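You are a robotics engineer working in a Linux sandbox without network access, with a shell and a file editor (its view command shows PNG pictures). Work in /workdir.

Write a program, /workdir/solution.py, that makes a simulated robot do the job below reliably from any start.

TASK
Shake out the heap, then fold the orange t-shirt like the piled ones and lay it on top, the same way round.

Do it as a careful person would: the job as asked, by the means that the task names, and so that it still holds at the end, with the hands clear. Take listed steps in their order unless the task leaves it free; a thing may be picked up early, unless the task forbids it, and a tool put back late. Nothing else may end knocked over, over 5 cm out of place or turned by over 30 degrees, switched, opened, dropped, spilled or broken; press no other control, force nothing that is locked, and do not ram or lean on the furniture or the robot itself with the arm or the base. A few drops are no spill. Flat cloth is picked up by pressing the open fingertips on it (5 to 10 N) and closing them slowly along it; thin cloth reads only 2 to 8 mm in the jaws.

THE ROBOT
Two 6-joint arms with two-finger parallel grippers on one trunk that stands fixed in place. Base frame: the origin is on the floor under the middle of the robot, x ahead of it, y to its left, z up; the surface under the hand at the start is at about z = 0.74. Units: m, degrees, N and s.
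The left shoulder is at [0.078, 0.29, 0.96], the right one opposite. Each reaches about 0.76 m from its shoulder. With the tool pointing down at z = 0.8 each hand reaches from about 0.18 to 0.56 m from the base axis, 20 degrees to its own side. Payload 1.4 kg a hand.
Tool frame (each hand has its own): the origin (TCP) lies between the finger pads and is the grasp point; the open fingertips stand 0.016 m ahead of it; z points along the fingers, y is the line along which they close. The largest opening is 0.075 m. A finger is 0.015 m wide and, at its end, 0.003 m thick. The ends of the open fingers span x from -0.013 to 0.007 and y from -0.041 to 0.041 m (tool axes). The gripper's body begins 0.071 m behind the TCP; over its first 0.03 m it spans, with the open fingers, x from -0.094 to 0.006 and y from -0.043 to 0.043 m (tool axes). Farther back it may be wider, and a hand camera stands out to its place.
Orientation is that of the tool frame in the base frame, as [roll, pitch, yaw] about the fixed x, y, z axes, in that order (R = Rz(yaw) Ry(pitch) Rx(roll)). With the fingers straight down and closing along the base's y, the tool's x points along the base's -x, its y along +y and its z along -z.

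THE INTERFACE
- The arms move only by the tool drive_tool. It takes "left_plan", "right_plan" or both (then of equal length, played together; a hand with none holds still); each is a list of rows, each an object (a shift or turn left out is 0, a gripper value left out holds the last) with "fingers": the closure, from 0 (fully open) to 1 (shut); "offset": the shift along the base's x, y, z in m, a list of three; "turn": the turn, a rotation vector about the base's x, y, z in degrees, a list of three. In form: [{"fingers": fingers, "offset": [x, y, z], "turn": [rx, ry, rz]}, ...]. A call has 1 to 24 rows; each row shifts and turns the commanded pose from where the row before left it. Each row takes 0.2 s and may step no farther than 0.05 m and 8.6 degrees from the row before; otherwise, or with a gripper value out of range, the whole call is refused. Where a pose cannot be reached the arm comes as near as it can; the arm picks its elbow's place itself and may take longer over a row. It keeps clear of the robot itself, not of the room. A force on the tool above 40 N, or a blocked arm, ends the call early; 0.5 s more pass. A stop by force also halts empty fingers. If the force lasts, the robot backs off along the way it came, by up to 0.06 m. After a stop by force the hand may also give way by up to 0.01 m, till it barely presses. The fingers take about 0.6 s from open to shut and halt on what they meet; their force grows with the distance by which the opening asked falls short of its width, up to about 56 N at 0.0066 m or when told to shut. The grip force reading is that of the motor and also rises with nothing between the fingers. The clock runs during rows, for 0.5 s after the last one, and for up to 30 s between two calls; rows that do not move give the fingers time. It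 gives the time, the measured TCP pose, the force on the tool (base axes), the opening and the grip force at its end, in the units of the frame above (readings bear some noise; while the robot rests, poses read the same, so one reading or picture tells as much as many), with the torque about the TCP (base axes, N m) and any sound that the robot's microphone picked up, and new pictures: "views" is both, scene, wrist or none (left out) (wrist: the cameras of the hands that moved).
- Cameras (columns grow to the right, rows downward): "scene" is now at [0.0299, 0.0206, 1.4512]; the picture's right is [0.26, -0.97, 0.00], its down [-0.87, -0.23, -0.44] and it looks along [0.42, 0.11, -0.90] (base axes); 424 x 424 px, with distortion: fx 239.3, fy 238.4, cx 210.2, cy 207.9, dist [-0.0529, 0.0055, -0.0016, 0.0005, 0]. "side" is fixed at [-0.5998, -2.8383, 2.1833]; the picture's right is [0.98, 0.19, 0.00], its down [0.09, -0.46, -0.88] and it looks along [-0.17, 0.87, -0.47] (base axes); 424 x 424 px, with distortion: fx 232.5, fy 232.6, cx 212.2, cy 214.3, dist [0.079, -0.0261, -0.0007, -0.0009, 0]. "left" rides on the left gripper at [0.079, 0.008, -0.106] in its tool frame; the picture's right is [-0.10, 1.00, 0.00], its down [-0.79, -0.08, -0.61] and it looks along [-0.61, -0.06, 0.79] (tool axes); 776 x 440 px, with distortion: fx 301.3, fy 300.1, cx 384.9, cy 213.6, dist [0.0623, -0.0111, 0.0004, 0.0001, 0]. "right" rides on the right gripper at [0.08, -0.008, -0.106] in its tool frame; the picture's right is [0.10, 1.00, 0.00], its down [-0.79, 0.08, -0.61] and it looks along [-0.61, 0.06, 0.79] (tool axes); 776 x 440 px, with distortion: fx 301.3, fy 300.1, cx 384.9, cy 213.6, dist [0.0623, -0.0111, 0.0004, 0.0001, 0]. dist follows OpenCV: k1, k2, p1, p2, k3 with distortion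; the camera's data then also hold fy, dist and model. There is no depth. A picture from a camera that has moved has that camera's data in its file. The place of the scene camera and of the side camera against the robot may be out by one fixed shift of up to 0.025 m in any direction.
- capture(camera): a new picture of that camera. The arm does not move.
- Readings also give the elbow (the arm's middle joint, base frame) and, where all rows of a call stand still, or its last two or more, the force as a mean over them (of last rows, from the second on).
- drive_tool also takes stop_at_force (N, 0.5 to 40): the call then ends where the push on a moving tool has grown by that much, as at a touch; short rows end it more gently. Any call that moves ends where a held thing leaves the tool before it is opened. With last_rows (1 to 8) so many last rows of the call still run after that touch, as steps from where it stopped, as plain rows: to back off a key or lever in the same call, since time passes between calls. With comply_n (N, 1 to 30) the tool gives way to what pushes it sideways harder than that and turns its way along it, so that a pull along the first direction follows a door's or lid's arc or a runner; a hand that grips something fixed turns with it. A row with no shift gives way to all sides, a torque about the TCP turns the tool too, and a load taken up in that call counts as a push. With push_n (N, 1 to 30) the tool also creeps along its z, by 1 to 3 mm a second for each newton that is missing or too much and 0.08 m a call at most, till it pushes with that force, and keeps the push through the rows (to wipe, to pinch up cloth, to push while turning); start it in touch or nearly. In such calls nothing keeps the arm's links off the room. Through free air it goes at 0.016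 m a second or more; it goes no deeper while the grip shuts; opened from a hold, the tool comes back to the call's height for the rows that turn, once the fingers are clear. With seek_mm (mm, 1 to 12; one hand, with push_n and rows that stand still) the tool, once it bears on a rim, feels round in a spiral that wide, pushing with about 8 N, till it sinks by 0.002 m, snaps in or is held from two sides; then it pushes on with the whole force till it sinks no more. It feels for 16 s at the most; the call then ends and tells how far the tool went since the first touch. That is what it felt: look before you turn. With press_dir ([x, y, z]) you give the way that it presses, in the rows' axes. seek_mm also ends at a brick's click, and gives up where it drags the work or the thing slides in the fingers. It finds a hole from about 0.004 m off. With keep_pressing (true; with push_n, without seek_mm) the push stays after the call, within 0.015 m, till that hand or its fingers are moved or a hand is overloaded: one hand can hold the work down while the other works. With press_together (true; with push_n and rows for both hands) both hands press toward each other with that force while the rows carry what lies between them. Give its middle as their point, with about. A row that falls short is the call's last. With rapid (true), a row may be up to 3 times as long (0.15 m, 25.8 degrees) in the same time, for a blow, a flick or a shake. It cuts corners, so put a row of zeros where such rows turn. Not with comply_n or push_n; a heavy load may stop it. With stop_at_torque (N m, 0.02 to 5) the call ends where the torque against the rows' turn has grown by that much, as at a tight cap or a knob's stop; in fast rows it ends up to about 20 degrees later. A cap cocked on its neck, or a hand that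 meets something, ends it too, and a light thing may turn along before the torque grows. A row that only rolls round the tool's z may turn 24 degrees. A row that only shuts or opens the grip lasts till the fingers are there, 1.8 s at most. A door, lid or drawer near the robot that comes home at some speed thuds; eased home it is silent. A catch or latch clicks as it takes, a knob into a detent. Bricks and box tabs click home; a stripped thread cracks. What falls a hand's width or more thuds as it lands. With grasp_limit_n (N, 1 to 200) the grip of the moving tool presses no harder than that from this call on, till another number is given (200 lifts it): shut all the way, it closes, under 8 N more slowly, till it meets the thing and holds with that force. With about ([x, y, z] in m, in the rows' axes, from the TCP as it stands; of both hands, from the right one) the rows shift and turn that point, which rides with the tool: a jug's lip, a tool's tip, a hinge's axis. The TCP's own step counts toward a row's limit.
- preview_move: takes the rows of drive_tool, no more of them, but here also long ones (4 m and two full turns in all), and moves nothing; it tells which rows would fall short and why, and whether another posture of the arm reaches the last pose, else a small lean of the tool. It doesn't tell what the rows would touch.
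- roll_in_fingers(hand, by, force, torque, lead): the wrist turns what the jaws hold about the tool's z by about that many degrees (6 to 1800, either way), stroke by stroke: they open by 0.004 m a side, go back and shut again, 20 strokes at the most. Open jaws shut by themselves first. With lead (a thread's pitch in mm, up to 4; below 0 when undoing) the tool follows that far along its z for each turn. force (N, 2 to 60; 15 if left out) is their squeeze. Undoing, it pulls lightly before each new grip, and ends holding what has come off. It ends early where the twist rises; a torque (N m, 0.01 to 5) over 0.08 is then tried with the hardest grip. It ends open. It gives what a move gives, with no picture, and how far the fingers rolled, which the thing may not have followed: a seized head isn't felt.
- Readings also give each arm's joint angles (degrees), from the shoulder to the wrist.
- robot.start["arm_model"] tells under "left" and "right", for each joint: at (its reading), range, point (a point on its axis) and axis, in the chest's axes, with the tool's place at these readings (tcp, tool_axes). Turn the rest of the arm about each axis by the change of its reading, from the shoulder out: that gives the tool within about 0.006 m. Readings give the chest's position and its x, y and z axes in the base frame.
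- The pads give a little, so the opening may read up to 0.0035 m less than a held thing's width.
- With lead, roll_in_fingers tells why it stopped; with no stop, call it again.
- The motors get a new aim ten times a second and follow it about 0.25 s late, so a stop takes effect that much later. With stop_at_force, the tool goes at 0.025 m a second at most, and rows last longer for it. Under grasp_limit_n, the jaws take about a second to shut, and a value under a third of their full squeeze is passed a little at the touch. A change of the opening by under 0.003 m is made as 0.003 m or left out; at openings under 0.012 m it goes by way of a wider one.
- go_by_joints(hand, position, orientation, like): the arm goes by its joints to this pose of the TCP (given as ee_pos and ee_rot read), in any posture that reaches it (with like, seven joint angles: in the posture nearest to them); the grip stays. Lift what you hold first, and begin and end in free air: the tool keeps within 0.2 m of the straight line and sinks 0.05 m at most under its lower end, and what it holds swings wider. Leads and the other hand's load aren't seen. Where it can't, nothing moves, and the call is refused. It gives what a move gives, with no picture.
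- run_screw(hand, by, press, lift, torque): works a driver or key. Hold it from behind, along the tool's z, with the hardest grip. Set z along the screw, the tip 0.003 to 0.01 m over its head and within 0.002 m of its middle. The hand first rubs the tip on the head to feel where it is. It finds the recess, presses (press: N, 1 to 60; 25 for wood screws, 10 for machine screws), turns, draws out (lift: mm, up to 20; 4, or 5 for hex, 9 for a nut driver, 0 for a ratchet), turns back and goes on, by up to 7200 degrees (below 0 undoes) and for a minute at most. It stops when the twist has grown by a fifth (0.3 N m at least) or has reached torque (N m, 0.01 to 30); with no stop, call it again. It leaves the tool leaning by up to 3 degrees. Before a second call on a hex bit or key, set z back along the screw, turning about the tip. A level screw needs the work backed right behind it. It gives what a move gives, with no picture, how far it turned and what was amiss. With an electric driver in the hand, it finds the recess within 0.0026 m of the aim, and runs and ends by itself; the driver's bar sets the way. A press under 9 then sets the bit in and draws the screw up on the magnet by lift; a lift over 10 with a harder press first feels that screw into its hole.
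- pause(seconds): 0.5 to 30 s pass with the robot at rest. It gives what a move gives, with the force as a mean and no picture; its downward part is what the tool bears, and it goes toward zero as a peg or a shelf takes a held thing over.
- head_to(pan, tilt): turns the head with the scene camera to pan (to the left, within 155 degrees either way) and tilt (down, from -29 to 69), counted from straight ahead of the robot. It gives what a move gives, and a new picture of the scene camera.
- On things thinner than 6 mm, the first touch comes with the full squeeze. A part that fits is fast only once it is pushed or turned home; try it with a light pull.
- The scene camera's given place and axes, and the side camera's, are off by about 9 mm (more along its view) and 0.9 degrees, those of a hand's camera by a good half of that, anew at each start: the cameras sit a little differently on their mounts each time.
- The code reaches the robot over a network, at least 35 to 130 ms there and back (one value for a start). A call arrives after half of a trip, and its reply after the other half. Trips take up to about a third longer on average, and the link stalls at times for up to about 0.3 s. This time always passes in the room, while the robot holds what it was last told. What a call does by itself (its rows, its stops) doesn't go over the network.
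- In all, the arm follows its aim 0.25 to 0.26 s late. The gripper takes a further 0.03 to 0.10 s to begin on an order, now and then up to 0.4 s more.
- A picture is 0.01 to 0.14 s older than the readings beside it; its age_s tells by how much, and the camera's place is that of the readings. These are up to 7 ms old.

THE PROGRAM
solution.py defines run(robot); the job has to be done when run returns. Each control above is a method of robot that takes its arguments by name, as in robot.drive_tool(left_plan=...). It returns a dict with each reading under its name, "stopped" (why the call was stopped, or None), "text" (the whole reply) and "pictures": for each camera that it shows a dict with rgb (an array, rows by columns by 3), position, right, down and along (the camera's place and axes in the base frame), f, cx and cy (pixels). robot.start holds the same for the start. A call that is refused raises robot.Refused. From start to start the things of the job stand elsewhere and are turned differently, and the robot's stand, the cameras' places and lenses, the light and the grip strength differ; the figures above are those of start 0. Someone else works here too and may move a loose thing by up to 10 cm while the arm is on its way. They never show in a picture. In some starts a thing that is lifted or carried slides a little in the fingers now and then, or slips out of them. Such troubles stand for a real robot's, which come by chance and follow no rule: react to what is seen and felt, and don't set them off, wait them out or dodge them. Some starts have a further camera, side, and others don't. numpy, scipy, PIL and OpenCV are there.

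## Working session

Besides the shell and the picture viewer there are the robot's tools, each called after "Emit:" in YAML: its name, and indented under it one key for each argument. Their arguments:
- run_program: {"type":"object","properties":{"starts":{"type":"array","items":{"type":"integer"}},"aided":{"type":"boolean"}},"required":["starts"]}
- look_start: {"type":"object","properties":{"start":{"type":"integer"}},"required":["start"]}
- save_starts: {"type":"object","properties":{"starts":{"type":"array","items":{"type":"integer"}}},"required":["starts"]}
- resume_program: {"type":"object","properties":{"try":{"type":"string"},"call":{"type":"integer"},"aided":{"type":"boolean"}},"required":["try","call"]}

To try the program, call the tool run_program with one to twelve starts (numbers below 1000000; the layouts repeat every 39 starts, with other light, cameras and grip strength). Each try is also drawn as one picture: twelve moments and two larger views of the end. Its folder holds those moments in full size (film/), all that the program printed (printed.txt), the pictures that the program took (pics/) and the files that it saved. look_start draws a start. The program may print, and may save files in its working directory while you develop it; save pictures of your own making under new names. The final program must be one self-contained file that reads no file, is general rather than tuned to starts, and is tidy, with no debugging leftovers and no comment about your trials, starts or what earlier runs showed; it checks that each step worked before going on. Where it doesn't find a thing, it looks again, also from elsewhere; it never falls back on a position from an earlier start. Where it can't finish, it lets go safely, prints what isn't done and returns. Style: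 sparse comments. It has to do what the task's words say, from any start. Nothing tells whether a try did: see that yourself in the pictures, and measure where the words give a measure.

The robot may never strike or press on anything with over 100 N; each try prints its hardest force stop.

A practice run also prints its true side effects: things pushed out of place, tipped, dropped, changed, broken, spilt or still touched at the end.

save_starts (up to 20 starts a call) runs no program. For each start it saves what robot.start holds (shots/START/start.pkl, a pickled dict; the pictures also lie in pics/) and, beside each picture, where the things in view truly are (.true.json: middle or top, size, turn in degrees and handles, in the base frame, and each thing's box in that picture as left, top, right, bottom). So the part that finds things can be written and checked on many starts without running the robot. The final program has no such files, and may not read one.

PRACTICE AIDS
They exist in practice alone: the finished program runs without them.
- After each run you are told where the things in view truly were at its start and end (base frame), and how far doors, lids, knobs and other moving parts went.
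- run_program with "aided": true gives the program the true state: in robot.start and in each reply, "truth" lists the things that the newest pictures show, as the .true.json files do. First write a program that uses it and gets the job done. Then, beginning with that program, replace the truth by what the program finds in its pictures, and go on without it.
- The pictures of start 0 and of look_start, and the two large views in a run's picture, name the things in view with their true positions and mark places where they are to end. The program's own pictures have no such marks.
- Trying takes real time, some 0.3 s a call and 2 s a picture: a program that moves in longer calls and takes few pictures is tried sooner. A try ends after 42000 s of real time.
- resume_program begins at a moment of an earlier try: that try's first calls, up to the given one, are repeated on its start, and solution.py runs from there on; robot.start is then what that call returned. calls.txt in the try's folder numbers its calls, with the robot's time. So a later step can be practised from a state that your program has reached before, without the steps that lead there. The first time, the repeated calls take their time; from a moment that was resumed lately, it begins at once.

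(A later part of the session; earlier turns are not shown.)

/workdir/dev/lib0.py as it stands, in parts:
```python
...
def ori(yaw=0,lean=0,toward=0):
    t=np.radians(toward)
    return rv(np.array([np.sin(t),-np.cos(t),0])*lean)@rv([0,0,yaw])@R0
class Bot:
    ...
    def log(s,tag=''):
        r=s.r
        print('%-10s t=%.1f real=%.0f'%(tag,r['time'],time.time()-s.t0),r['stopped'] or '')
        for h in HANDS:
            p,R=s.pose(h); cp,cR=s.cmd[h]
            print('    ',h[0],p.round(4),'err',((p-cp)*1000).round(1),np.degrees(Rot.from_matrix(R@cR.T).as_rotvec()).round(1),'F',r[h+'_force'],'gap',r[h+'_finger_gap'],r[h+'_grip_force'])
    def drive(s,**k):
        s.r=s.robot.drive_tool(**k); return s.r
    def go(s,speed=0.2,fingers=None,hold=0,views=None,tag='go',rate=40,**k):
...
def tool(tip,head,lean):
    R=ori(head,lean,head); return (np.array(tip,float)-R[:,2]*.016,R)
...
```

View /workdir/m.png

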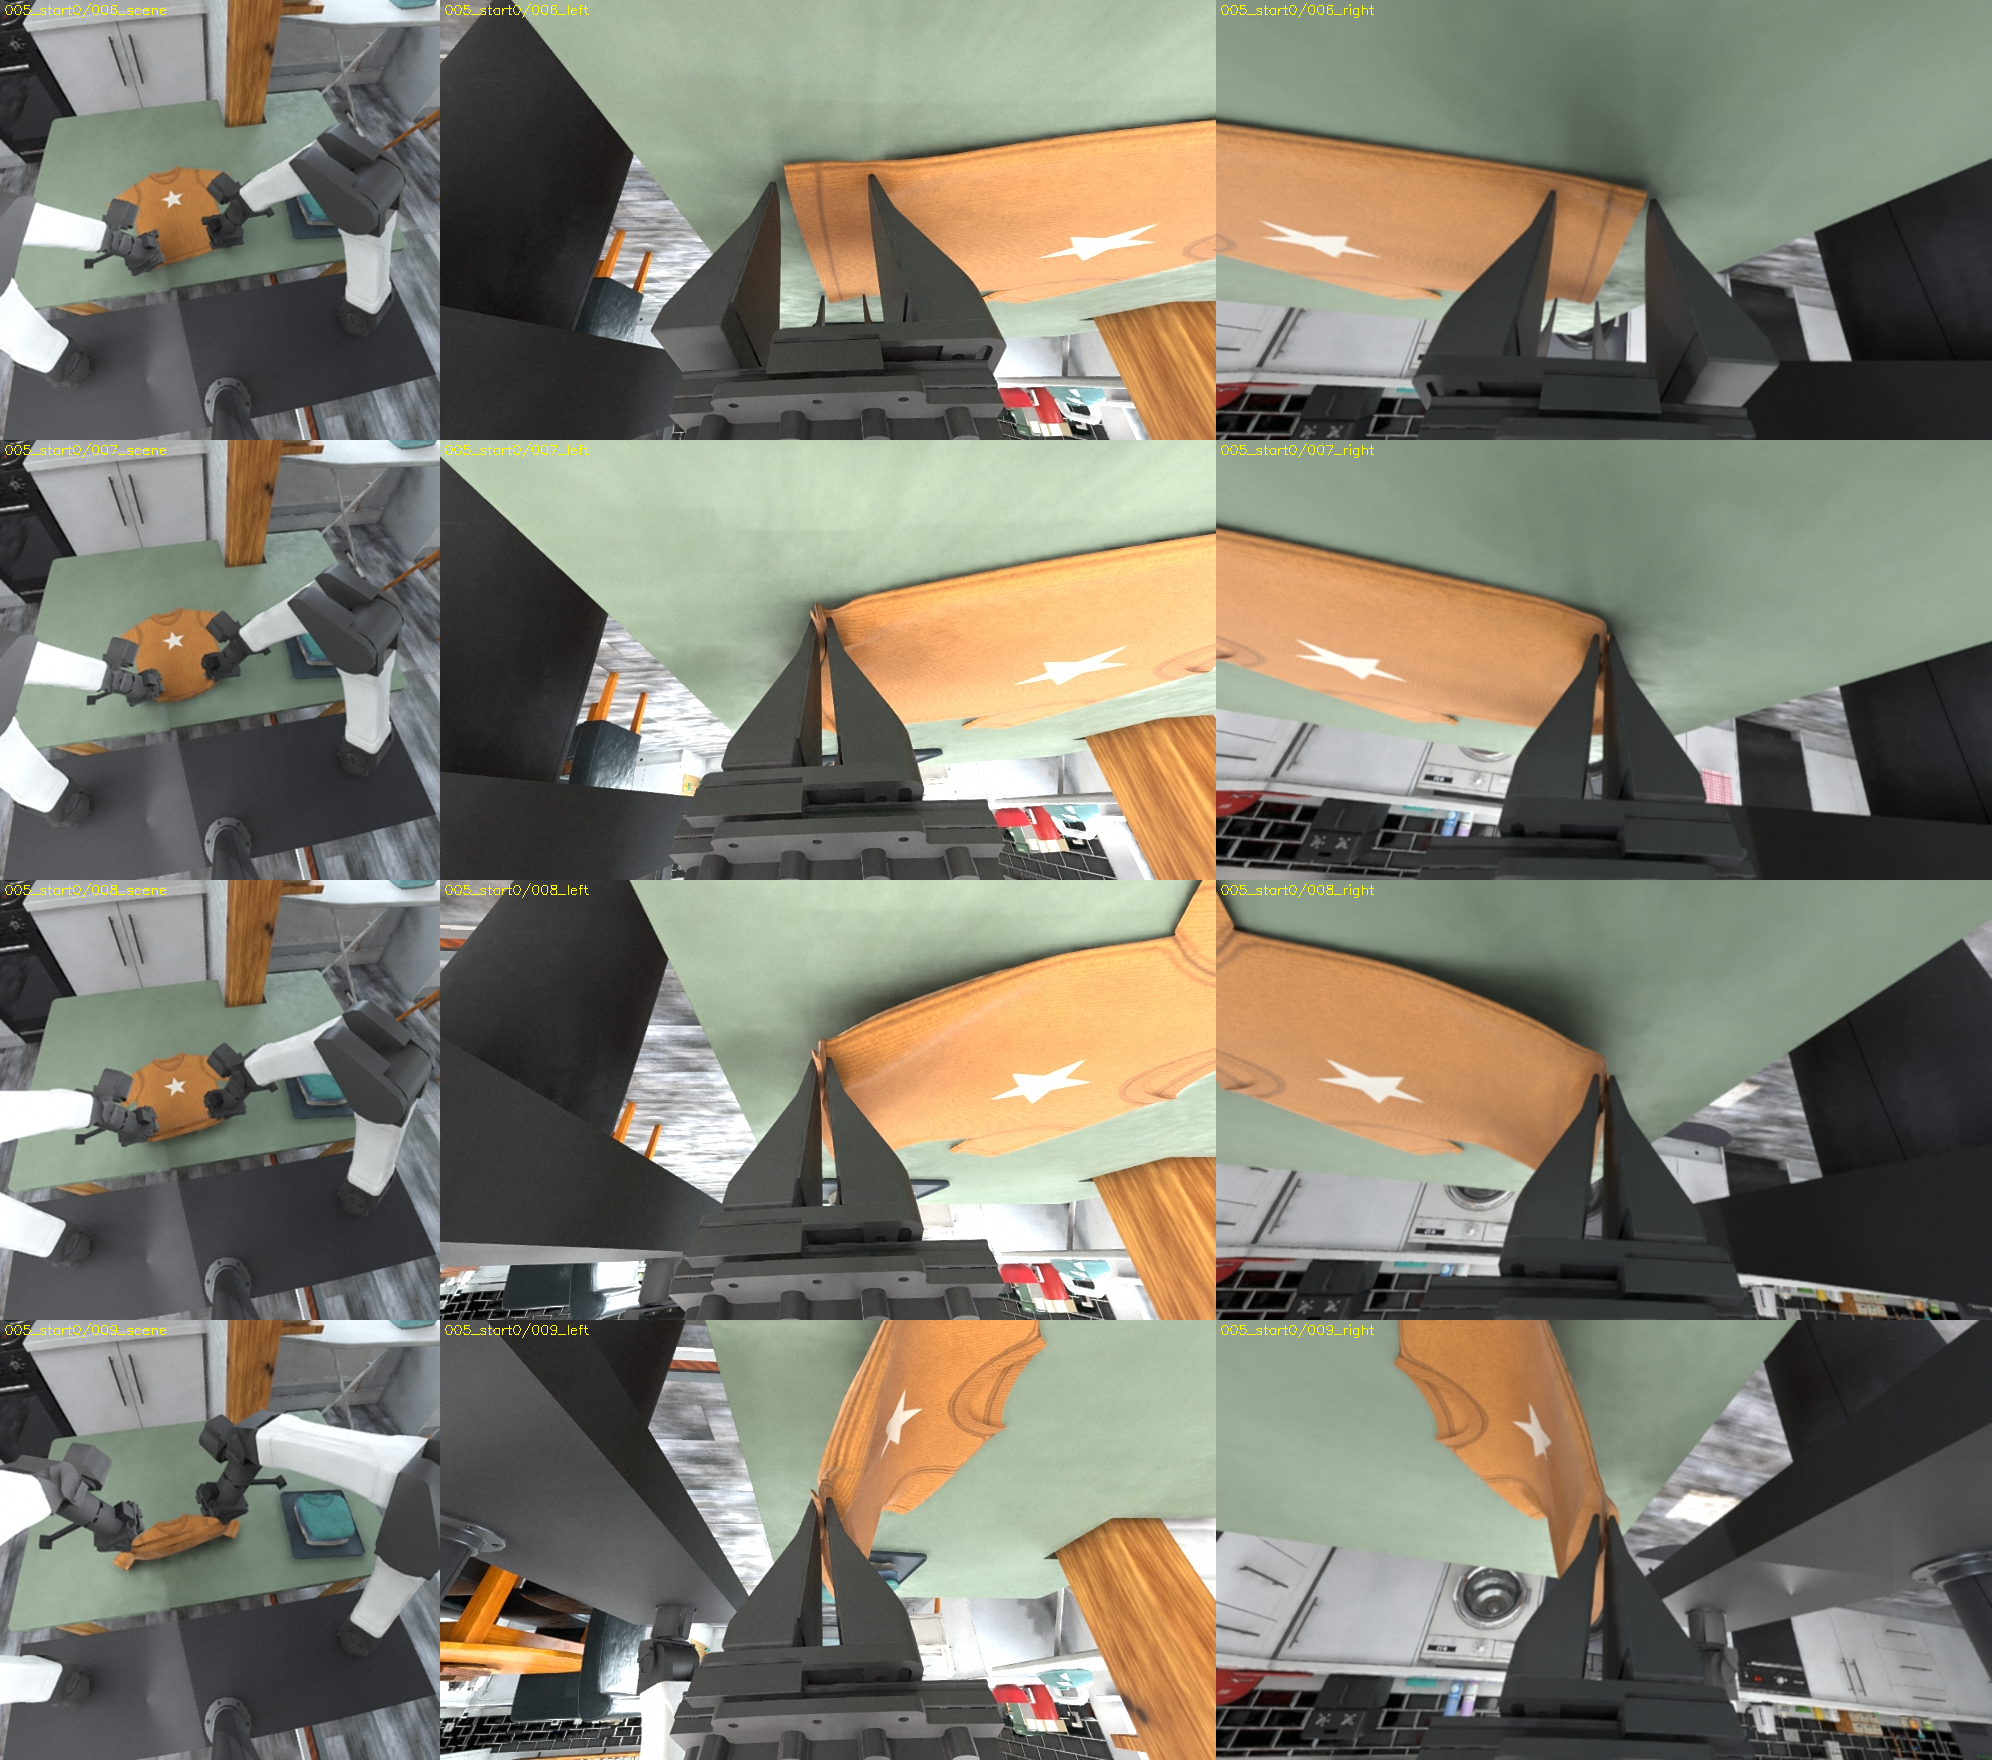

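```bash
cd /workdir; which gcc g++ cc clang; cat > dev/e2.py <<'E'
def run(robot):
    b=Bot(robot); D=[]
    def rec(tag):
        D.append((tag,{k:v for k,v in b.r.items() if k not in('pictures','truth','text')},dict(b.cmd)))
    b.go(left=([.3,.45,.9],ori()),right=([.25,-.3,.95],ori()))
    for tip,head,lean in(([.35,.48],0,0),([.35,.48],20,25),([.35,.5],-60,25),([.58,.5],20,35),([.55,.5],-40,25)):
        for z in(.79,.75,.735,.725,.715,.705):
            b.go(left=tool(tip+[z],head,lean),fingers=.4,hold=2,tag='%g'%z); rec(z)
        b.drive(left_plan=[{'fingers':f,'offset':[0,0,1e-4]} for f in np.linspace(.4,1,7)[1:]]+[{}]*2); b.log('close'); rec('close')
        b.go(left=tool(tip+[.79],head,lean),tag='up'); rec('up')
    pickle.dump((robot.start['arm_model'],D),open('data.pkl','wb'))
E
cat dev/lib0.py dev/e2.py > solution.py
```

```text
which: no gcc in (/usr/local/sbin:/usr/local/bin:/usr/sbin:/usr/bin:/sbin:/bin)
which: no g++ in (/usr/local/sbin:/usr/local/bin:/usr/sbin:/usr/bin:/sbin:/bin)
which: no cc in (/usr/local/sbin:/usr/local/bin:/usr/sbin:/usr/bin:/sbin:/bin)
which: no clang in (/usr/local/sbin:/usr/local/bin:/usr/sbin:/usr/bin:/sbin:/bin)
```

Emit:
run_program:
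  starts: [0,1,5,17]
  aided: true

```text
start 0: the program ran to its end; ended at 64 s after 41 calls; force stops 1, the hardest at 47 N; side effects: none; picture: runs/006_start0/film.png
truly, at the start (base frame, m): orange baby t-shirt middle [0.484, 0.076, 0.742], its own corners (two of the hem, then the upper outer ends) [[0.283, 0.18, 0.742], [0.325, -0.085, 0.744], [0.602, -0.117, 0.743], [0.538, 0.296, 0.743]], the middle of its top edge [0.643, 0.1, 0.742], 100% lying open; folded teal t-shirt middle [0.426, -0.403, 0.794], turned -96.0 degrees; folded blue t-shirt middle [0.429, -0.406, 0.774], turned -96.0 degrees; folded cream t-shirt middle [0.426, -0.41, 0.754], turned -97.0 degrees; clothes tray middle [0.428, -0.403, 0.746], turned -96.0 degrees
truly, at the end (base frame, m): orange baby t-shirt middle [0.484, 0.076, 0.742], its own corners (two of the hem, then the upper outer ends) [[0.283, 0.18, 0.742], [0.325, -0.085, 0.744], [0.602, -0.117, 0.743], [0.538, 0.296, 0.743]], the middle of its top edge [0.643, 0.1, 0.742], 100% lying open; folded teal t-shirt middle [0.426, -0.403, 0.794], turned -96.0 degrees; folded blue t-shirt middle [0.429, -0.406, 0.774], turned -96.0 degrees; folded cream t-shirt middle [0.426, -0.41, 0.754], turned -97.0 degrees; clothes tray middle [0.428, -0.403, 0.746], turned -96.0 degrees
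 -0.7 -0.7] F [-0.1, 0.7, 1.7] gap 0.0452 0.1
     r [ 0.2501 -0.3012  0.9484] err [ 0.1 -1.2 -1.6] [ 0.1  0.4 -0.1] F [-0.1, -0.2, -0.2] gap 0.0749 0.2
close      t=50.2 real=32 
     l [0.5738 0.4981 0.7623] err [ 2.4  1.2 44.2] [ 0.2 -0.8 -0.5] F [-3.9, -1.2, 1.1] gap 0.0 43.2
     r [ 0.2501 -0.3012  0.9484] err [ 0.1 -1.2 -1.6] [ 0.1  0.4 -0.1] F [0.2, 0.2, -0.4] gap 0.0749 0.0
up         t=51.5 real=33 
     l [0.5689 0.4961 0.8309] err [-2.5 -0.8 27.8] [-0.3  0.4 -0.5] F [-4.0, -2.2, 0.0] gap 0.0 42.9
     r [ 0.2501 -0.3012  0.9484] err [ 0.1 -1.2 -1.6] [ 0.1  0.4 -0.1] F [-0.2, 0.8, -0.1] gap 0.0749 0.1
0.79       t=54.0 real=35 
     l [0.5465 0.5032 0.8455] err [ 1.7 -1.1 41. ] [ 0.3 -0.5 -0.4] F [-1.5, -1.0, 0.2] gap 0.0452 0.1
     r [ 0.2501 -0.3012  0.9484] err [ 0.1 -1.2 -1.6] [ 0.1  0.4 -0.1] F [0.2, -0.2, 0.0] gap 0.0749 0.0
0.75       t=55.4 real=36 
     l [0.5476 0.5045 0.8104] err [ 2.8  0.2 45.9] [ 0.4 -0.6 -0.6] F [1.4, -0.1, 0.1] gap 0.0452 0.1
     r [ 0.2501 -0.3012  0.9484] err [ 0.1 -1.2 -1.6] [ 0.1  0.4 -0.1] F [-0.4, 0.9, 0.6] gap 0.0749 0.1
0.735      t=56.5 real=37 
     l [0.5472 0.5051 0.7945] err [ 2.4  0.8 45. ] [ 0.3 -0.4 -0.5] F [-1.5, -0.4, 1.0] gap 0.0452 0.1
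     r [ 0.2501 -0.3012  0.9484] err [ 0.1 -1.2 -1.6] [ 0.1  0.4 -0.1] F [0.6, -0.1, 0.3] gap 0.0749 0.1
0.725      t=57.7 real=37 
     l [0.548  0.5052 0.7852] err [ 3.2  0.9 45.7] [ 0.4 -0.6 -0.6] F [-0.1, -0.5, 1.0] gap 0.0452 0.0
     r [ 0.2501 -0.3012  0.9484] err [ 0.1 -1.2 -1.6] [ 0.1  0.4 -0.1] F [1.0, 0.6, -0.8] gap 0.0749 0.0
0.715      t=58.8 real=38 
     l [0.5478 0.5053 0.7748] err [ 3.   1.  45.3] [ 0.4 -0.6 -0.6] F [-0.4, -1.0, 2.2] gap 0.0452 0.1
     r [ 0.2501 -0.3012  0.9484] err [ 0.1 -1.2 -1.6] [ 0.1  0.4 -0.1] F [-0.7, 0.0, -0.4] gap 0.0749 0.0
0.705      t=60.0 real=39 
     l [0.5472 0.5053 0.765 ] err [ 2.4  1.  45.5] [ 0.4 -0.5 -0.5] F [2.0, -0.3, -0.1] gap 0.0452 0.0
     r [ 0.2501 -0.3012  0.9484] err [ 0.1 -1.2 -1.6] [ 0.1  0.4 -0.1] F [-0.3, -0.1, -0.7] gap 0.0749 0.0
close      t=62.5 real=40 
     l [0.5455 0.5039 0.7607] err [ 0.7 -0.4 41.2] [ 0.2 -0.3 -0.5] F [-4.5, -2.7, 0.2] gap 0.0 42.8
     r [ 0.2501 -0.3012  0.9484] err [ 0.1 -1.2 -1.6] [ 0.1  0.4 -0.1] F [-0.3, 0.3, -0.1] gap 0.0749 0.1
up         t=63.7 real=41 
     l [0.5446 0.5036 0.8323] err [-0.2 -0.7 27.8] [-0.3  0.8 -0.4] F [-1.7, -1.1, -2.3] gap 0.0 43.4
     r [ 0.2501 -0.3012  0.9484] err [ 0.1 -1.2 -1.6] [ 0.1  0.4 -0.1] F [0.6, 0.4, -0.5] gap 0.0749 0.0

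start 1: the program ran to its end; ended at 63 s after 41 calls; force stops 1, the hardest at 46 N; side effects: none; picture: runs/006_start1/film.png
truly, at the start (base frame, m): orange baby t-shirt middle [0.498, 0.038, 0.742], its own corners (two of the hem, then the upper outer ends) [[0.31, 0.165, 0.742], [0.321, -0.104, 0.744], [0.594, -0.167, 0.743], [0.576, 0.251, 0.743]], the middle of its top edge [0.658, 0.045, 0.742], 100% lying open; folded teal t-shirt middle [0.431, -0.394, 0.794], turned -63.0 degrees; folded blue t-shirt middle [0.433, -0.39, 0.774], turned -63.0 degrees; folded cream t-shirt middle [0.432, -0.393, 0.754], turned -64.0 degrees; clothes tray middle [0.432, -0.393, 0.746], turned -63.0 degrees
truly, at the end (base frame, m): orange baby t-shirt middle [0.498, 0.038, 0.742], its own corners (two of the hem, then the upper outer ends) [[0.31, 0.165, 0.742], [0.321, -0.104, 0.744], [0.594, -0.167, 0.743], [0.576, 0.251, 0.743]], the middle of its top edge [0.658, 0.045, 0.742], 100% lying open; folded teal t-shirt middle [0.431, -0.394, 0.794], turned -63.0 degrees; folded blue t-shirt middle [0.433, -0.39, 0.774], turned -63.0 degrees; folded cream t-shirt middle [0.432, -0.393, 0.754], turned -64.0 degrees; clothes tray middle [0.432, -0.393, 0.746], turned -63.0 degrees; small cog tray middle [0.595, 0.27, 0.476], turned 90.0 degrees
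9  2.5 47.3] [ 0.  -0.7 -0.6] F [-2.2, 0.6, 2.6] gap 0.0452 0.1
     r [ 0.2512 -0.3005  0.9489] err [ 1.2 -0.5 -1.1] [-0.   0.  -0.2] F [0.1, 0.3, 0.2] gap 0.0749 0.0
close      t=49.2 real=32 
     l [0.5756 0.4987 0.7654] err [ 4.2  1.8 47.3] [-0.2 -1.1 -0.5] F [-1.1, 0.0, 2.1] gap 0.0 34.3
     r [ 0.2512 -0.3005  0.9489] err [ 1.2 -0.5 -1.1] [-0.   0.  -0.2] F [1.1, 0.1, 0.5] gap 0.0749 0.0
up         t=50.5 real=33 
     l [0.5718 0.4964 0.8336] err [ 0.4 -0.5 30.5] [-0.7  0.3 -0.5] F [3.1, 2.2, -1.0] gap 0.0 34.7
     r [ 0.2512 -0.3005  0.9489] err [ 1.2 -0.5 -1.1] [-0.   0.  -0.2] F [0.2, 1.0, -0.3] gap 0.0749 0.0
0.79       t=53.0 real=34 
     l [0.5461 0.503  0.848 ] err [ 1.3 -1.3 43.5] [ 0.3 -0.2 -0. ] F [-5.9, -3.4, -0.9] gap 0.0456 0.0
     r [ 0.2512 -0.3004  0.9489] err [ 1.2 -0.4 -1.1] [-0.   0.  -0.2] F [-0.4, 0.3, -0.1] gap 0.0749 0.0
0.75       t=54.4 real=35 
     l [0.5472 0.5041 0.8111] err [ 2.4 -0.2 46.6] [ 0.4 -0.2 -0.1] F [0.5, 0.0, 1.1] gap 0.0456 0.1
     r [ 0.2512 -0.3005  0.9489] err [ 1.2 -0.5 -1.1] [-0.   0.  -0.2] F [0.1, 0.9, 0.5] gap 0.0749 0.1
0.735      t=55.6 real=36 
     l [0.5463 0.5042 0.7951] err [ 1.5 -0.1 45.6] [ 0.3 -0.2 -0. ] F [-1.1, -1.2, 1.5] gap 0.0456 0.1
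     r [ 0.2512 -0.3005  0.9489] err [ 1.2 -0.5 -1.1] [-0.   0.  -0.2] F [0.1, 0.0, 0.1] gap 0.0749 0.0
0.725      t=56.8 real=36 
     l [0.547  0.505  0.7863] err [ 2.2  0.7 46.8] [ 0.3 -0.2 -0. ] F [-0.9, 0.0, 1.6] gap 0.0456 0.1
     r [ 0.2512 -0.3005  0.9489] err [ 1.2 -0.5 -1.1] [-0.   0.  -0.2] F [-0.6, 0.1, -0.5] gap 0.0749 0.2
0.715      t=58.0 real=37 
     l [0.5467 0.5048 0.776 ] err [ 1.9  0.5 46.5] [ 0.4 -0.2  0. ] F [1.0, -0.3, 1.3] gap 0.0456 0.0
     r [ 0.2512 -0.3005  0.9489] err [ 1.2 -0.5 -1.1] [-0.   0.  -0.2] F [0.1, -0.5, 0.0] gap 0.0749 0.0
0.705      t=59.1 real=38 
     l [0.5466 0.5045 0.7655] err [ 1.8  0.2 46. ] [ 0.3 -0.2 -0. ] F [-6.7, -4.4, 2.6] gap 0.0456 0.0
     r [ 0.2512 -0.3005  0.9489] err [ 1.2 -0.5 -1.1] [-0.   0.  -0.2] F [0.0, 0.6, 0.3] gap 0.0749 0.1
close      t=61.6 real=39 
     l [0.5484 0.505  0.7629] err [ 3.6  0.7 43.4] [ 0.5 -0.7 -0.3] F [2.3, 0.7, 1.4] gap 0.0 39.1
     r [ 0.2512 -0.3005  0.9489] err [ 1.2 -0.5 -1.1] [-0.   0.  -0.2] F [0.9, 1.0, 0.5] gap 0.0749 0.1
up         t=62.8 real=40 
     l [0.5437 0.5021 0.8353] err [-1.1 -2.2 30.8] [-0.2  0.7 -0.3] F [4.9, 2.9, -0.9] gap 0.0 38.7
     r [ 0.2512 -0.3005  0.9489] err [ 1.2 -0.5 -1.1] [-0.   0.  -0.2] F [-0.1, -0.8, 0.7] gap 0.0749 0.0

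start 5: the program ran to its end; ended at 63 s after 41 calls; force stops 1, the hardest at 60 N; side effects: none; picture: runs/006_start5/film.png
truly, at the start (base frame, m): orange baby t-shirt middle [0.421, 0.04, 0.742], its own corners (two of the hem, then the upper outer ends) [[0.236, 0.171, 0.742], [0.241, -0.098, 0.744], [0.512, -0.167, 0.743], [0.504, 0.251, 0.743]], the middle of its top edge [0.581, 0.043, 0.742], 100% lying open; folded teal t-shirt middle [0.394, -0.364, 0.794], turned -112.0 degrees; folded blue t-shirt middle [0.396, -0.371, 0.774], turned -112.0 degrees; folded cream t-shirt middle [0.392, -0.372, 0.754], turned -113.0 degrees; clothes tray middle [0.395, -0.363, 0.746], turned -112.0 degrees
truly, at the end (base frame, m): orange baby t-shirt middle [0.421, 0.04, 0.742], its own corners (two of the hem, then the upper outer ends) [[0.236, 0.171, 0.742], [0.241, -0.098, 0.744], [0.512, -0.167, 0.743], [0.504, 0.251, 0.743]], the middle of its top edge [0.581, 0.043, 0.742], 100% lying open; folded teal t-shirt middle [0.394, -0.364, 0.794], turned -112.0 degrees; folded blue t-shirt middle [0.396, -0.371, 0.774], turned -112.0 degrees; folded cream t-shirt middle [0.392, -0.372, 0.754], turned -113.0 degrees; clothes tray middle [0.395, -0.363, 0.746], turned -112.0 degrees
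 4.9  2.4 36.2] [-0.1 -1.3 -0.6] F [-0.2, 0.2, 1.2] gap 0.0447 0.0
     r [ 0.2511 -0.3006  0.9503] err [ 1.1 -0.6  0.3] [-0.3  0.5 -0.2] F [0.2, 0.0, 1.1] gap 0.075 0.1
close      t=49.5 real=31 
     l [0.5755 0.4986 0.7528] err [ 4.1  1.7 34.7] [-0.2 -1.2 -0.3] F [-1.3, -0.5, 1.1] gap 0.0 42.3
     r [ 0.2511 -0.3006  0.9503] err [ 1.1 -0.6  0.3] [-0.3  0.5 -0.2] F [0.4, 0.1, 0.3] gap 0.075 0.0
up         t=50.7 real=32 
     l [0.5699 0.4962 0.8238] err [-1.5 -0.7 20.7] [-0.8  0.2 -0.4] F [0.3, 0.3, -3.1] gap 0.0 42.0
     r [ 0.2511 -0.3006  0.9503] err [ 1.1 -0.6  0.3] [-0.3  0.5 -0.2] F [-0.3, -0.4, 1.2] gap 0.075 0.0
0.79       t=53.3 real=34 
     l [0.5472 0.503  0.8376] err [ 2.4 -1.3 33.1] [-0.1 -0.  -0.2] F [2.3, 0.5, -0.1] gap 0.0454 0.0
     r [ 0.2511 -0.3006  0.9503] err [ 1.1 -0.6  0.3] [-0.3  0.5 -0.2] F [-0.5, -0.7, 1.2] gap 0.075 0.1
0.75       t=54.7 real=34 
     l [0.5503 0.5051 0.8014] err [ 5.5  0.8 36.9] [ 0.  -0.5 -0.3] F [0.6, -0.2, 2.2] gap 0.0454 0.1
     r [ 0.2511 -0.3006  0.9503] err [ 1.1 -0.6  0.3] [-0.3  0.5 -0.2] F [-0.8, 0.5, -0.2] gap 0.075 0.0
0.735      t=55.8 real=35 
     l [0.5496 0.505  0.7865] err [ 4.8  0.7 37. ] [ 0.  -0.4 -0.3] F [-0.7, -0.5, 1.6] gap 0.0454 0.0
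     r [ 0.2511 -0.3006  0.9503] err [ 1.1 -0.6  0.3] [-0.3  0.5 -0.2] F [0.0, -0.2, 0.6] gap 0.075 0.1
0.725      t=57.0 real=36 
     l [0.5499 0.5053 0.7768] err [ 5.1  1.  37.3] [ 0.1 -0.5 -0.2] F [-0.2, -1.4, 0.8] gap 0.0454 0.0
     r [ 0.2511 -0.3006  0.9503] err [ 1.1 -0.6  0.3] [-0.3  0.5 -0.2] F [0.0, 0.1, -0.4] gap 0.075 0.1
0.715      t=58.2 real=37 
     l [0.5502 0.5052 0.7666] err [ 5.4  0.9 37.1] [ 0.1 -0.5 -0.2] F [0.0, -0.3, 1.8] gap 0.0454 0.0
     r [ 0.2511 -0.3006  0.9503] err [ 1.1 -0.6  0.3] [-0.3  0.5 -0.2] F [-0.2, -0.3, 0.0] gap 0.075 0.0
0.705      t=59.4 real=37 
     l [0.5504 0.5058 0.7565] err [ 5.6  1.5 37. ] [ 0.1 -0.5 -0.2] F [1.2, -0.2, 1.2] gap 0.0454 0.1
     r [ 0.2511 -0.3006  0.9503] err [ 1.1 -0.6  0.3] [-0.3  0.5 -0.2] F [0.0, -0.1, 0.0] gap 0.075 0.0
close      t=61.8 real=39 
     l [0.5489 0.5046 0.7545] err [ 4.1  0.3 35. ] [-0.2 -0.2 -0.2] F [-3.3, -1.6, 1.0] gap 0.0 46.3
     r [ 0.2511 -0.3006  0.9502] err [ 1.1 -0.6  0.2] [-0.3  0.5 -0.2] F [0.5, 0.7, -0.4] gap 0.075 0.1
up         t=63.0 real=40 
     l [0.5464 0.5031 0.8266] err [ 1.6 -1.2 22.1] [-0.6  0.5 -0.2] F [6.2, 2.5, -0.6] gap 0.0 45.7
     r [ 0.2511 -0.3006  0.9502] err [ 1.1 -0.6  0.2] [-0.3  0.5 -0.2] F [0.4, -0.8, -0.6] gap 0.075 0.0

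start 17: the program ran to its end; ended at 65 s after 41 calls; force stops 1, the hardest at 44 N; side effects: none; picture: runs/006_start17/film.png
truly, at the start (base frame, m): orange baby t-shirt middle [0.426, 0.028, 0.742], its own corners (two of the hem, then the upper outer ends) [[0.237, 0.154, 0.742], [0.25, -0.115, 0.744], [0.523, -0.177, 0.743], [0.503, 0.241, 0.743]], the middle of its top edge [0.586, 0.036, 0.742], 100% lying open; folded teal t-shirt middle [0.324, -0.377, 0.794], turned -72.0 degrees; folded blue t-shirt middle [0.327, -0.37, 0.774], turned -72.0 degrees; folded cream t-shirt middle [0.326, -0.374, 0.754], turned -73.0 degrees; clothes tray middle [0.325, -0.376, 0.746], turned -72.0 degrees
truly, at the end (base frame, m): orange baby t-shirt middle [0.426, 0.028, 0.742], its own corners (two of the hem, then the upper outer ends) [[0.237, 0.154, 0.742], [0.25, -0.115, 0.744], [0.523, -0.177, 0.743], [0.503, 0.241, 0.743]], the middle of its top edge [0.586, 0.036, 0.742], 100% lying open; folded teal t-shirt middle [0.324, -0.377, 0.794], turned -72.0 degrees; folded blue t-shirt middle [0.327, -0.37, 0.774], turned -72.0 degrees; folded cream t-shirt middle [0.326, -0.374, 0.754], turned -73.0 degrees; clothes tray middle [0.325, -0.376, 0.746], turned -72.0 degrees; small cog tray middle [0.495, 0.27, 0.476], turned 90.0 degrees
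.5 43.7] [ 0.2 -0.5 -0.2] F [-0.4, -0.2, 2.5] gap 0.0448 0.0
     r [ 0.2487 -0.2981  0.9492] err [-1.3  1.9 -0.8] [ 0.1  0.5 -0.1] F [-0.1, 1.3, 0.3] gap 0.0749 0.0
close      t=50.9 real=33 
     l [0.5751 0.4999 0.7606] err [ 3.7  3.  42.5] [ 0.7 -0.5  0. ] F [0.6, -0.6, 0.7] gap 0.0 38.4
     r [ 0.2487 -0.2981  0.9492] err [-1.3  1.9 -0.8] [ 0.1  0.5 -0.1] F [0.5, 0.4, -0.2] gap 0.0749 0.1
up         t=52.1 real=34 
     l [0.5696 0.4971 0.8324] err [-1.8  0.2 29.3] [0.1 1.  0.1] F [4.1, 2.5, -1.6] gap 0.0 38.0
     r [ 0.2487 -0.2981  0.9492] err [-1.3  1.9 -0.8] [ 0.1  0.5 -0.1] F [0.0, -0.4, 0.2] gap 0.0749 0.1
0.79       t=54.7 real=36 
     l [0.5453 0.5056 0.8435] err [ 0.5  1.3 39. ] [ 0.8 -0.4  0.2] F [4.8, 1.5, 1.1] gap 0.0455 0.0
     r [ 0.2487 -0.2981  0.9492] err [-1.3  1.9 -0.8] [ 0.1  0.5 -0.1] F [0.3, 0.4, 0.2] gap 0.0749 0.1
0.75       t=56.1 real=36 
     l [0.5443 0.5048 0.8051] err [-0.5  0.5 40.6] [ 0.7 -0.2  0.2] F [-4.8, -3.2, 0.1] gap 0.0455 0.1
     r [ 0.2487 -0.2981  0.9492] err [-1.3  1.9 -0.8] [ 0.1  0.5 -0.1] F [0.1, -0.3, 0.0] gap 0.0749 0.1
0.735      t=57.3 real=37 
     l [0.5478 0.5062 0.7942] err [ 3.   1.9 44.7] [ 0.9 -0.6  0.2] F [0.6, -0.7, 1.1] gap 0.0455 0.1
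     r [ 0.2487 -0.2981  0.9493] err [-1.3  1.9 -0.7] [ 0.1  0.5 -0.1] F [0.0, 0.0, 1.2] gap 0.0749 0.1
0.725      t=58.5 real=38 
     l [0.5473 0.5065 0.7833] err [ 2.5  2.2 43.8] [ 0.9 -0.5  0.3] F [-0.3, -0.4, 1.1] gap 0.0455 0.1
     r [ 0.2487 -0.2981  0.9493] err [-1.3  1.9 -0.7] [ 0.1  0.5 -0.1] F [-0.1, -0.3, -0.6] gap 0.0749 0.0
0.715      t=59.7 real=39 
     l [0.5477 0.5058 0.7732] err [ 2.9  1.5 43.7] [ 0.9 -0.5  0.2] F [-0.3, -0.1, 2.4] gap 0.0455 0.0
     r [ 0.2487 -0.2981  0.9493] err [-1.3  1.9 -0.7] [ 0.1  0.5 -0.1] F [0.4, 0.0, -0.6] gap 0.0749 0.1
0.705      t=61.0 real=40 
     l [0.5474 0.5066 0.7638] err [ 2.6  2.3 44.3] [ 0.8 -0.4  0.2] F [-1.0, -1.4, 1.4] gap 0.0455 0.0
     r [ 0.2488 -0.2981  0.9493] err [-1.2  1.9 -0.7] [ 0.1  0.5 -0.1] F [0.5, -0.5, 0.8] gap 0.0749 0.2
close      t=63.6 real=41 
     l [0.5468 0.5066 0.7605] err [ 2.   2.3 41. ] [ 0.8 -0.4  0.2] F [-4.2, -2.8, 2.1] gap 0.0 43.5
     r [ 0.2488 -0.2981  0.9493] err [-1.2  1.9 -0.7] [ 0.1  0.5 -0.1] F [0.0, 0.5, -0.2] gap 0.0749 0.1
up         t=64.8 real=42 
     l [0.5419 0.504  0.8319] err [-2.9 -0.3 27.4] [0.2 0.8 0.3] F [-1.2, -0.8, -0.8] gap 0.0 42.9
     r [ 0.2488 -0.2981  0.9493] err [-1.2  1.9 -0.7] [ 0.1  0.5 -0.1] F [-0.7, -0.4, -0.3] gap 0.0749 0.1
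```

```bash
cd /workdir; ls runs; grep -v "^     r" runs/006_start0/printed.txt | paste - - | cut -c1-190
```

```text
002_start1
003_start0
004_start0
005_start0
006_start0
006_start1
006_start17
006_start5
go         t=2.4 real=1 	     l [0.2975 0.4465 0.8976] err [-2.5 -3.5 -2.4] [0.3 0.4 0.1] F [-3.9, -1.8, -1.3] gap 0.0749 0.1
0.79       t=3.9 real=2 	     l [0.3472 0.4763 0.8055] err [-2.8 -3.7 -0.5] [ 0.3 -0.1  0.2] F [-3.4, -1.3, 0.9] gap 0.0449 0.0
0.75       t=5.3 real=3 	     l [0.3526 0.4805 0.7693] err [2.6 0.5 3.3] [ 0.6 -0.7  0.2] F [-0.6, 0.0, 1.2] gap 0.0449 0.0
0.735      t=6.4 real=4 	     l [0.3525 0.4807 0.7558] err [2.5 0.7 4.8] [ 0.6 -0.6  0.2] F [0.6, -1.9, 4.0] gap 0.0449 0.1
0.725      t=7.6 real=5 	     l [0.3522 0.4807 0.7554] err [ 2.2  0.7 14.4] [ 0.6 -0.6  0.2] F [-0.4, -1.3, 8.3] gap 0.0449 0.0
0.715      t=8.7 real=6 	     l [0.3524 0.4811 0.7546] err [ 2.4  1.1 23.6] [ 0.6 -0.5  0.2] F [-3.2, -2.9, 13.6] gap 0.0449 0.0
0.705      t=9.9 real=6 	     l [0.3523 0.4813 0.7539] err [ 2.3  1.3 32.9] [ 0.5 -0.2  0.2] F [-3.1, -4.4, 19.1] gap 0.0445 0.1
close      t=13.2 real=9 	     l [0.3552 0.4831 0.7539] err [ 5.2  3.1 32.9] [ 1.  -0.2  0.2] F [-2.3, -2.1, 17.9] gap 0.0 43.2
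up         t=14.4 real=10 	     l [0.3479 0.4781 0.8021] err [-2.1 -1.9 -3.9] [-0.   1.   0.2] F [0.7, -1.8, -2.3] gap 0.0 43.5
0.79       t=16.1 real=11 	     l [0.3436 0.4771 0.8029] err [-0.  -0.6 -1.6] [ 0.1  0.8 -0.6] F [3.3, 1.1, -0.3] gap 0.0452 0.0
0.75       t=17.5 real=11 	     l [0.3448 0.4779 0.7682] err [1.2 0.2 3.7] [ 0.6 -0.2 -0.5] F [1.0, 0.3, 1.4] gap 0.0452 0.0
0.735      t=18.6 real=12 	     l [0.3459 0.4781 0.7597] err [ 2.3  0.4 10.2] [ 0.5 -0.5 -0.5] F [-4.5, -1.4, 12.7] gap 0.0452 0.0
0.725      t=19.8 real=13 	     l [0.3459 0.4781 0.7591] err [ 2.3  0.4 19.6] [ 0.4 -0.5 -0.5] F [-7.2, -4.0, 22.8] gap 0.0452 0.1
0.715      t=20.9 real=14 	     l [0.3452 0.4779 0.7564] err [ 1.6  0.2 26.9] [ 0.2 -0.3 -0.6] F [-11.1, -5.7, 32.6] gap 0.0452 0.1
0.705      t=21.9 real=15 stopped in row 2 (left hand): the force on the tool passed its limit at 47 N (the readings are from after the stop); the commanded pose is now the measured one	    
close      t=24.4 real=16 	     l [0.3474 0.4801 0.7604] err [ 3.8  2.4 40.9] [ 0.5 -0.8 -0.4] F [-2.7, -1.5, 4.7] gap 0.0 43.4
up         t=25.5 real=17 	     l [0.3418 0.4764 0.8358] err [-1.8 -1.3 31.3] [-0.5  0.7 -0.4] F [-1.3, -2.1, -1.9] gap 0.0 43.2
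0.79       t=28.5 real=19 	     l [0.3467 0.504  0.8415] err [ 0.1 -1.9 37. ] [ 0.1 -0.2 -0.2] F [-0.4, -3.1, 0.0] gap 0.0452 0.1
0.75       t=29.8 real=19 	     l [0.3487 0.5065 0.8047] err [ 2.1  0.6 40.2] [ 0.3 -0.5 -0.2] F [0.7, -0.1, 0.4] gap 0.0452 0.1
0.735      t=31.0 real=20 	     l [0.3488 0.5061 0.7893] err [ 2.2  0.2 39.8] [ 0.3 -0.6 -0.3] F [0.4, 0.3, 1.7] gap 0.0452 0.1
0.725      t=32.1 real=21 	     l [0.3483 0.5067 0.7789] err [ 1.7  0.8 39.4] [ 0.3 -0.5 -0.2] F [0.6, -0.5, 1.8] gap 0.0452 0.0
0.715      t=33.3 real=21 	     l [0.3483 0.5063 0.7667] err [ 1.7  0.4 37.2] [ 0.3 -0.5 -0.2] F [-0.6, -1.0, 1.3] gap 0.0452 0.0
0.705      t=34.4 real=22 	     l [0.3483 0.5069 0.7588] err [ 1.7  1.  39.3] [ 0.3 -0.5 -0.2] F [0.3, -0.5, 3.4] gap 0.0452 0.1
close      t=37.6 real=24 	     l [0.3497 0.5074 0.7586] err [ 3.1  1.5 39.1] [ 0.4 -0.6 -0.5] F [0.0, 0.7, 1.5] gap 0.0 40.2
up         t=38.8 real=25 	     l [0.3447 0.5022 0.8337] err [-1.9 -3.7 29.2] [-0.5  0.3 -0.5] F [-0.5, -0.5, -1.4] gap 0.0 40.3
0.79       t=41.9 real=27 	     l [0.5705 0.4969 0.8433] err [-0.9  0.  40.2] [ 0.1 -0.8 -0.7] F [-4.8, -2.0, -0.6] gap 0.0452 0.0
0.75       t=43.3 real=28 	     l [0.5716 0.4976 0.8061] err [ 0.2  0.7 43. ] [ 0.1 -0.7 -0.7] F [0.7, 0.6, 0.4] gap 0.0452 0.0
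0.735      t=44.4 real=29 	     l [0.5714 0.4976 0.7904] err [ 0.   0.7 42.3] [ 0.  -0.5 -0.7] F [-0.5, 0.4, 1.3] gap 0.0452 0.0
0.725      t=45.6 real=29 	     l [0.571  0.4979 0.7787] err [-0.4  1.  40.6] [-0.1 -0.2 -0.7] F [-1.9, -0.4, 1.3] gap 0.0452 0.1
0.715      t=46.7 real=30 	     l [0.5733 0.4987 0.7715] err [ 1.9  1.8 43.4] [ 0.1 -0.7 -0.7] F [-0.6, 0.8, 1.1] gap 0.0452 0.0
0.705      t=47.9 real=31 	     l [0.5727 0.4983 0.7623] err [ 1.3  1.4 44.2] [ 0.1 -0.7 -0.7] F [-0.1, 0.7, 1.7] gap 0.0452 0.1
close      t=50.2 real=32 	     l [0.5738 0.4981 0.7623] err [ 2.4  1.2 44.2] [ 0.2 -0.8 -0.5] F [-3.9, -1.2, 1.1] gap 0.0 43.2
up         t=51.5 real=33 	     l [0.5689 0.4961 0.8309] err [-2.5 -0.8 27.8] [-0.3  0.4 -0.5] F [-4.0, -2.2, 0.0] gap 0.0 42.9
0.79       t=54.0 real=35 	     l [0.5465 0.5032 0.8455] err [ 1.7 -1.1 41. ] [ 0.3 -0.5 -0.4] F [-1.5, -1.0, 0.2] gap 0.0452 0.1
0.75       t=55.4 real=36 	     l [0.5476 0.5045 0.8104] err [ 2.8  0.2 45.9] [ 0.4 -0.6 -0.6] F [1.4, -0.1, 0.1] gap 0.0452 0.1
0.735      t=56.5 real=37 	     l [0.5472 0.5051 0.7945] err [ 2.4  0.8 45. ] [ 0.3 -0.4 -0.5] F [-1.5, -0.4, 1.0] gap 0.0452 0.1
0.725      t=57.7 real=37 	     l [0.548  0.5052 0.7852] err [ 3.2  0.9 45.7] [ 0.4 -0.6 -0.6] F [-0.1, -0.5, 1.0] gap 0.0452 0.0
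0.715      t=58.8 real=38 	     l [0.5478 0.5053 0.7748] err [ 3.   1.  45.3] [ 0.4 -0.6 -0.6] F [-0.4, -1.0, 2.2] gap 0.0452 0.1
0.705      t=60.0 real=39 	     l [0.5472 0.5053 0.765 ] err [ 2.4  1.  45.5] [ 0.4 -0.5 -0.5] F [2.0, -0.3, -0.1] gap 0.0452 0.0
close      t=62.5 real=40 	     l [0.5455 0.5039 0.7607] err [ 0.7 -0.4 41.2] [ 0.2 -0.3 -0.5] F [-4.5, -2.7, 0.2] gap 0.0 42.8
up         t=63.7 real=41 	     l [0.5446 0.5036 0.8323] err [-0.2 -0.7 27.8] [-0.3  0.8 -0.4] F [-1.7, -1.1, -2.3] gap 0.0 43.4
```

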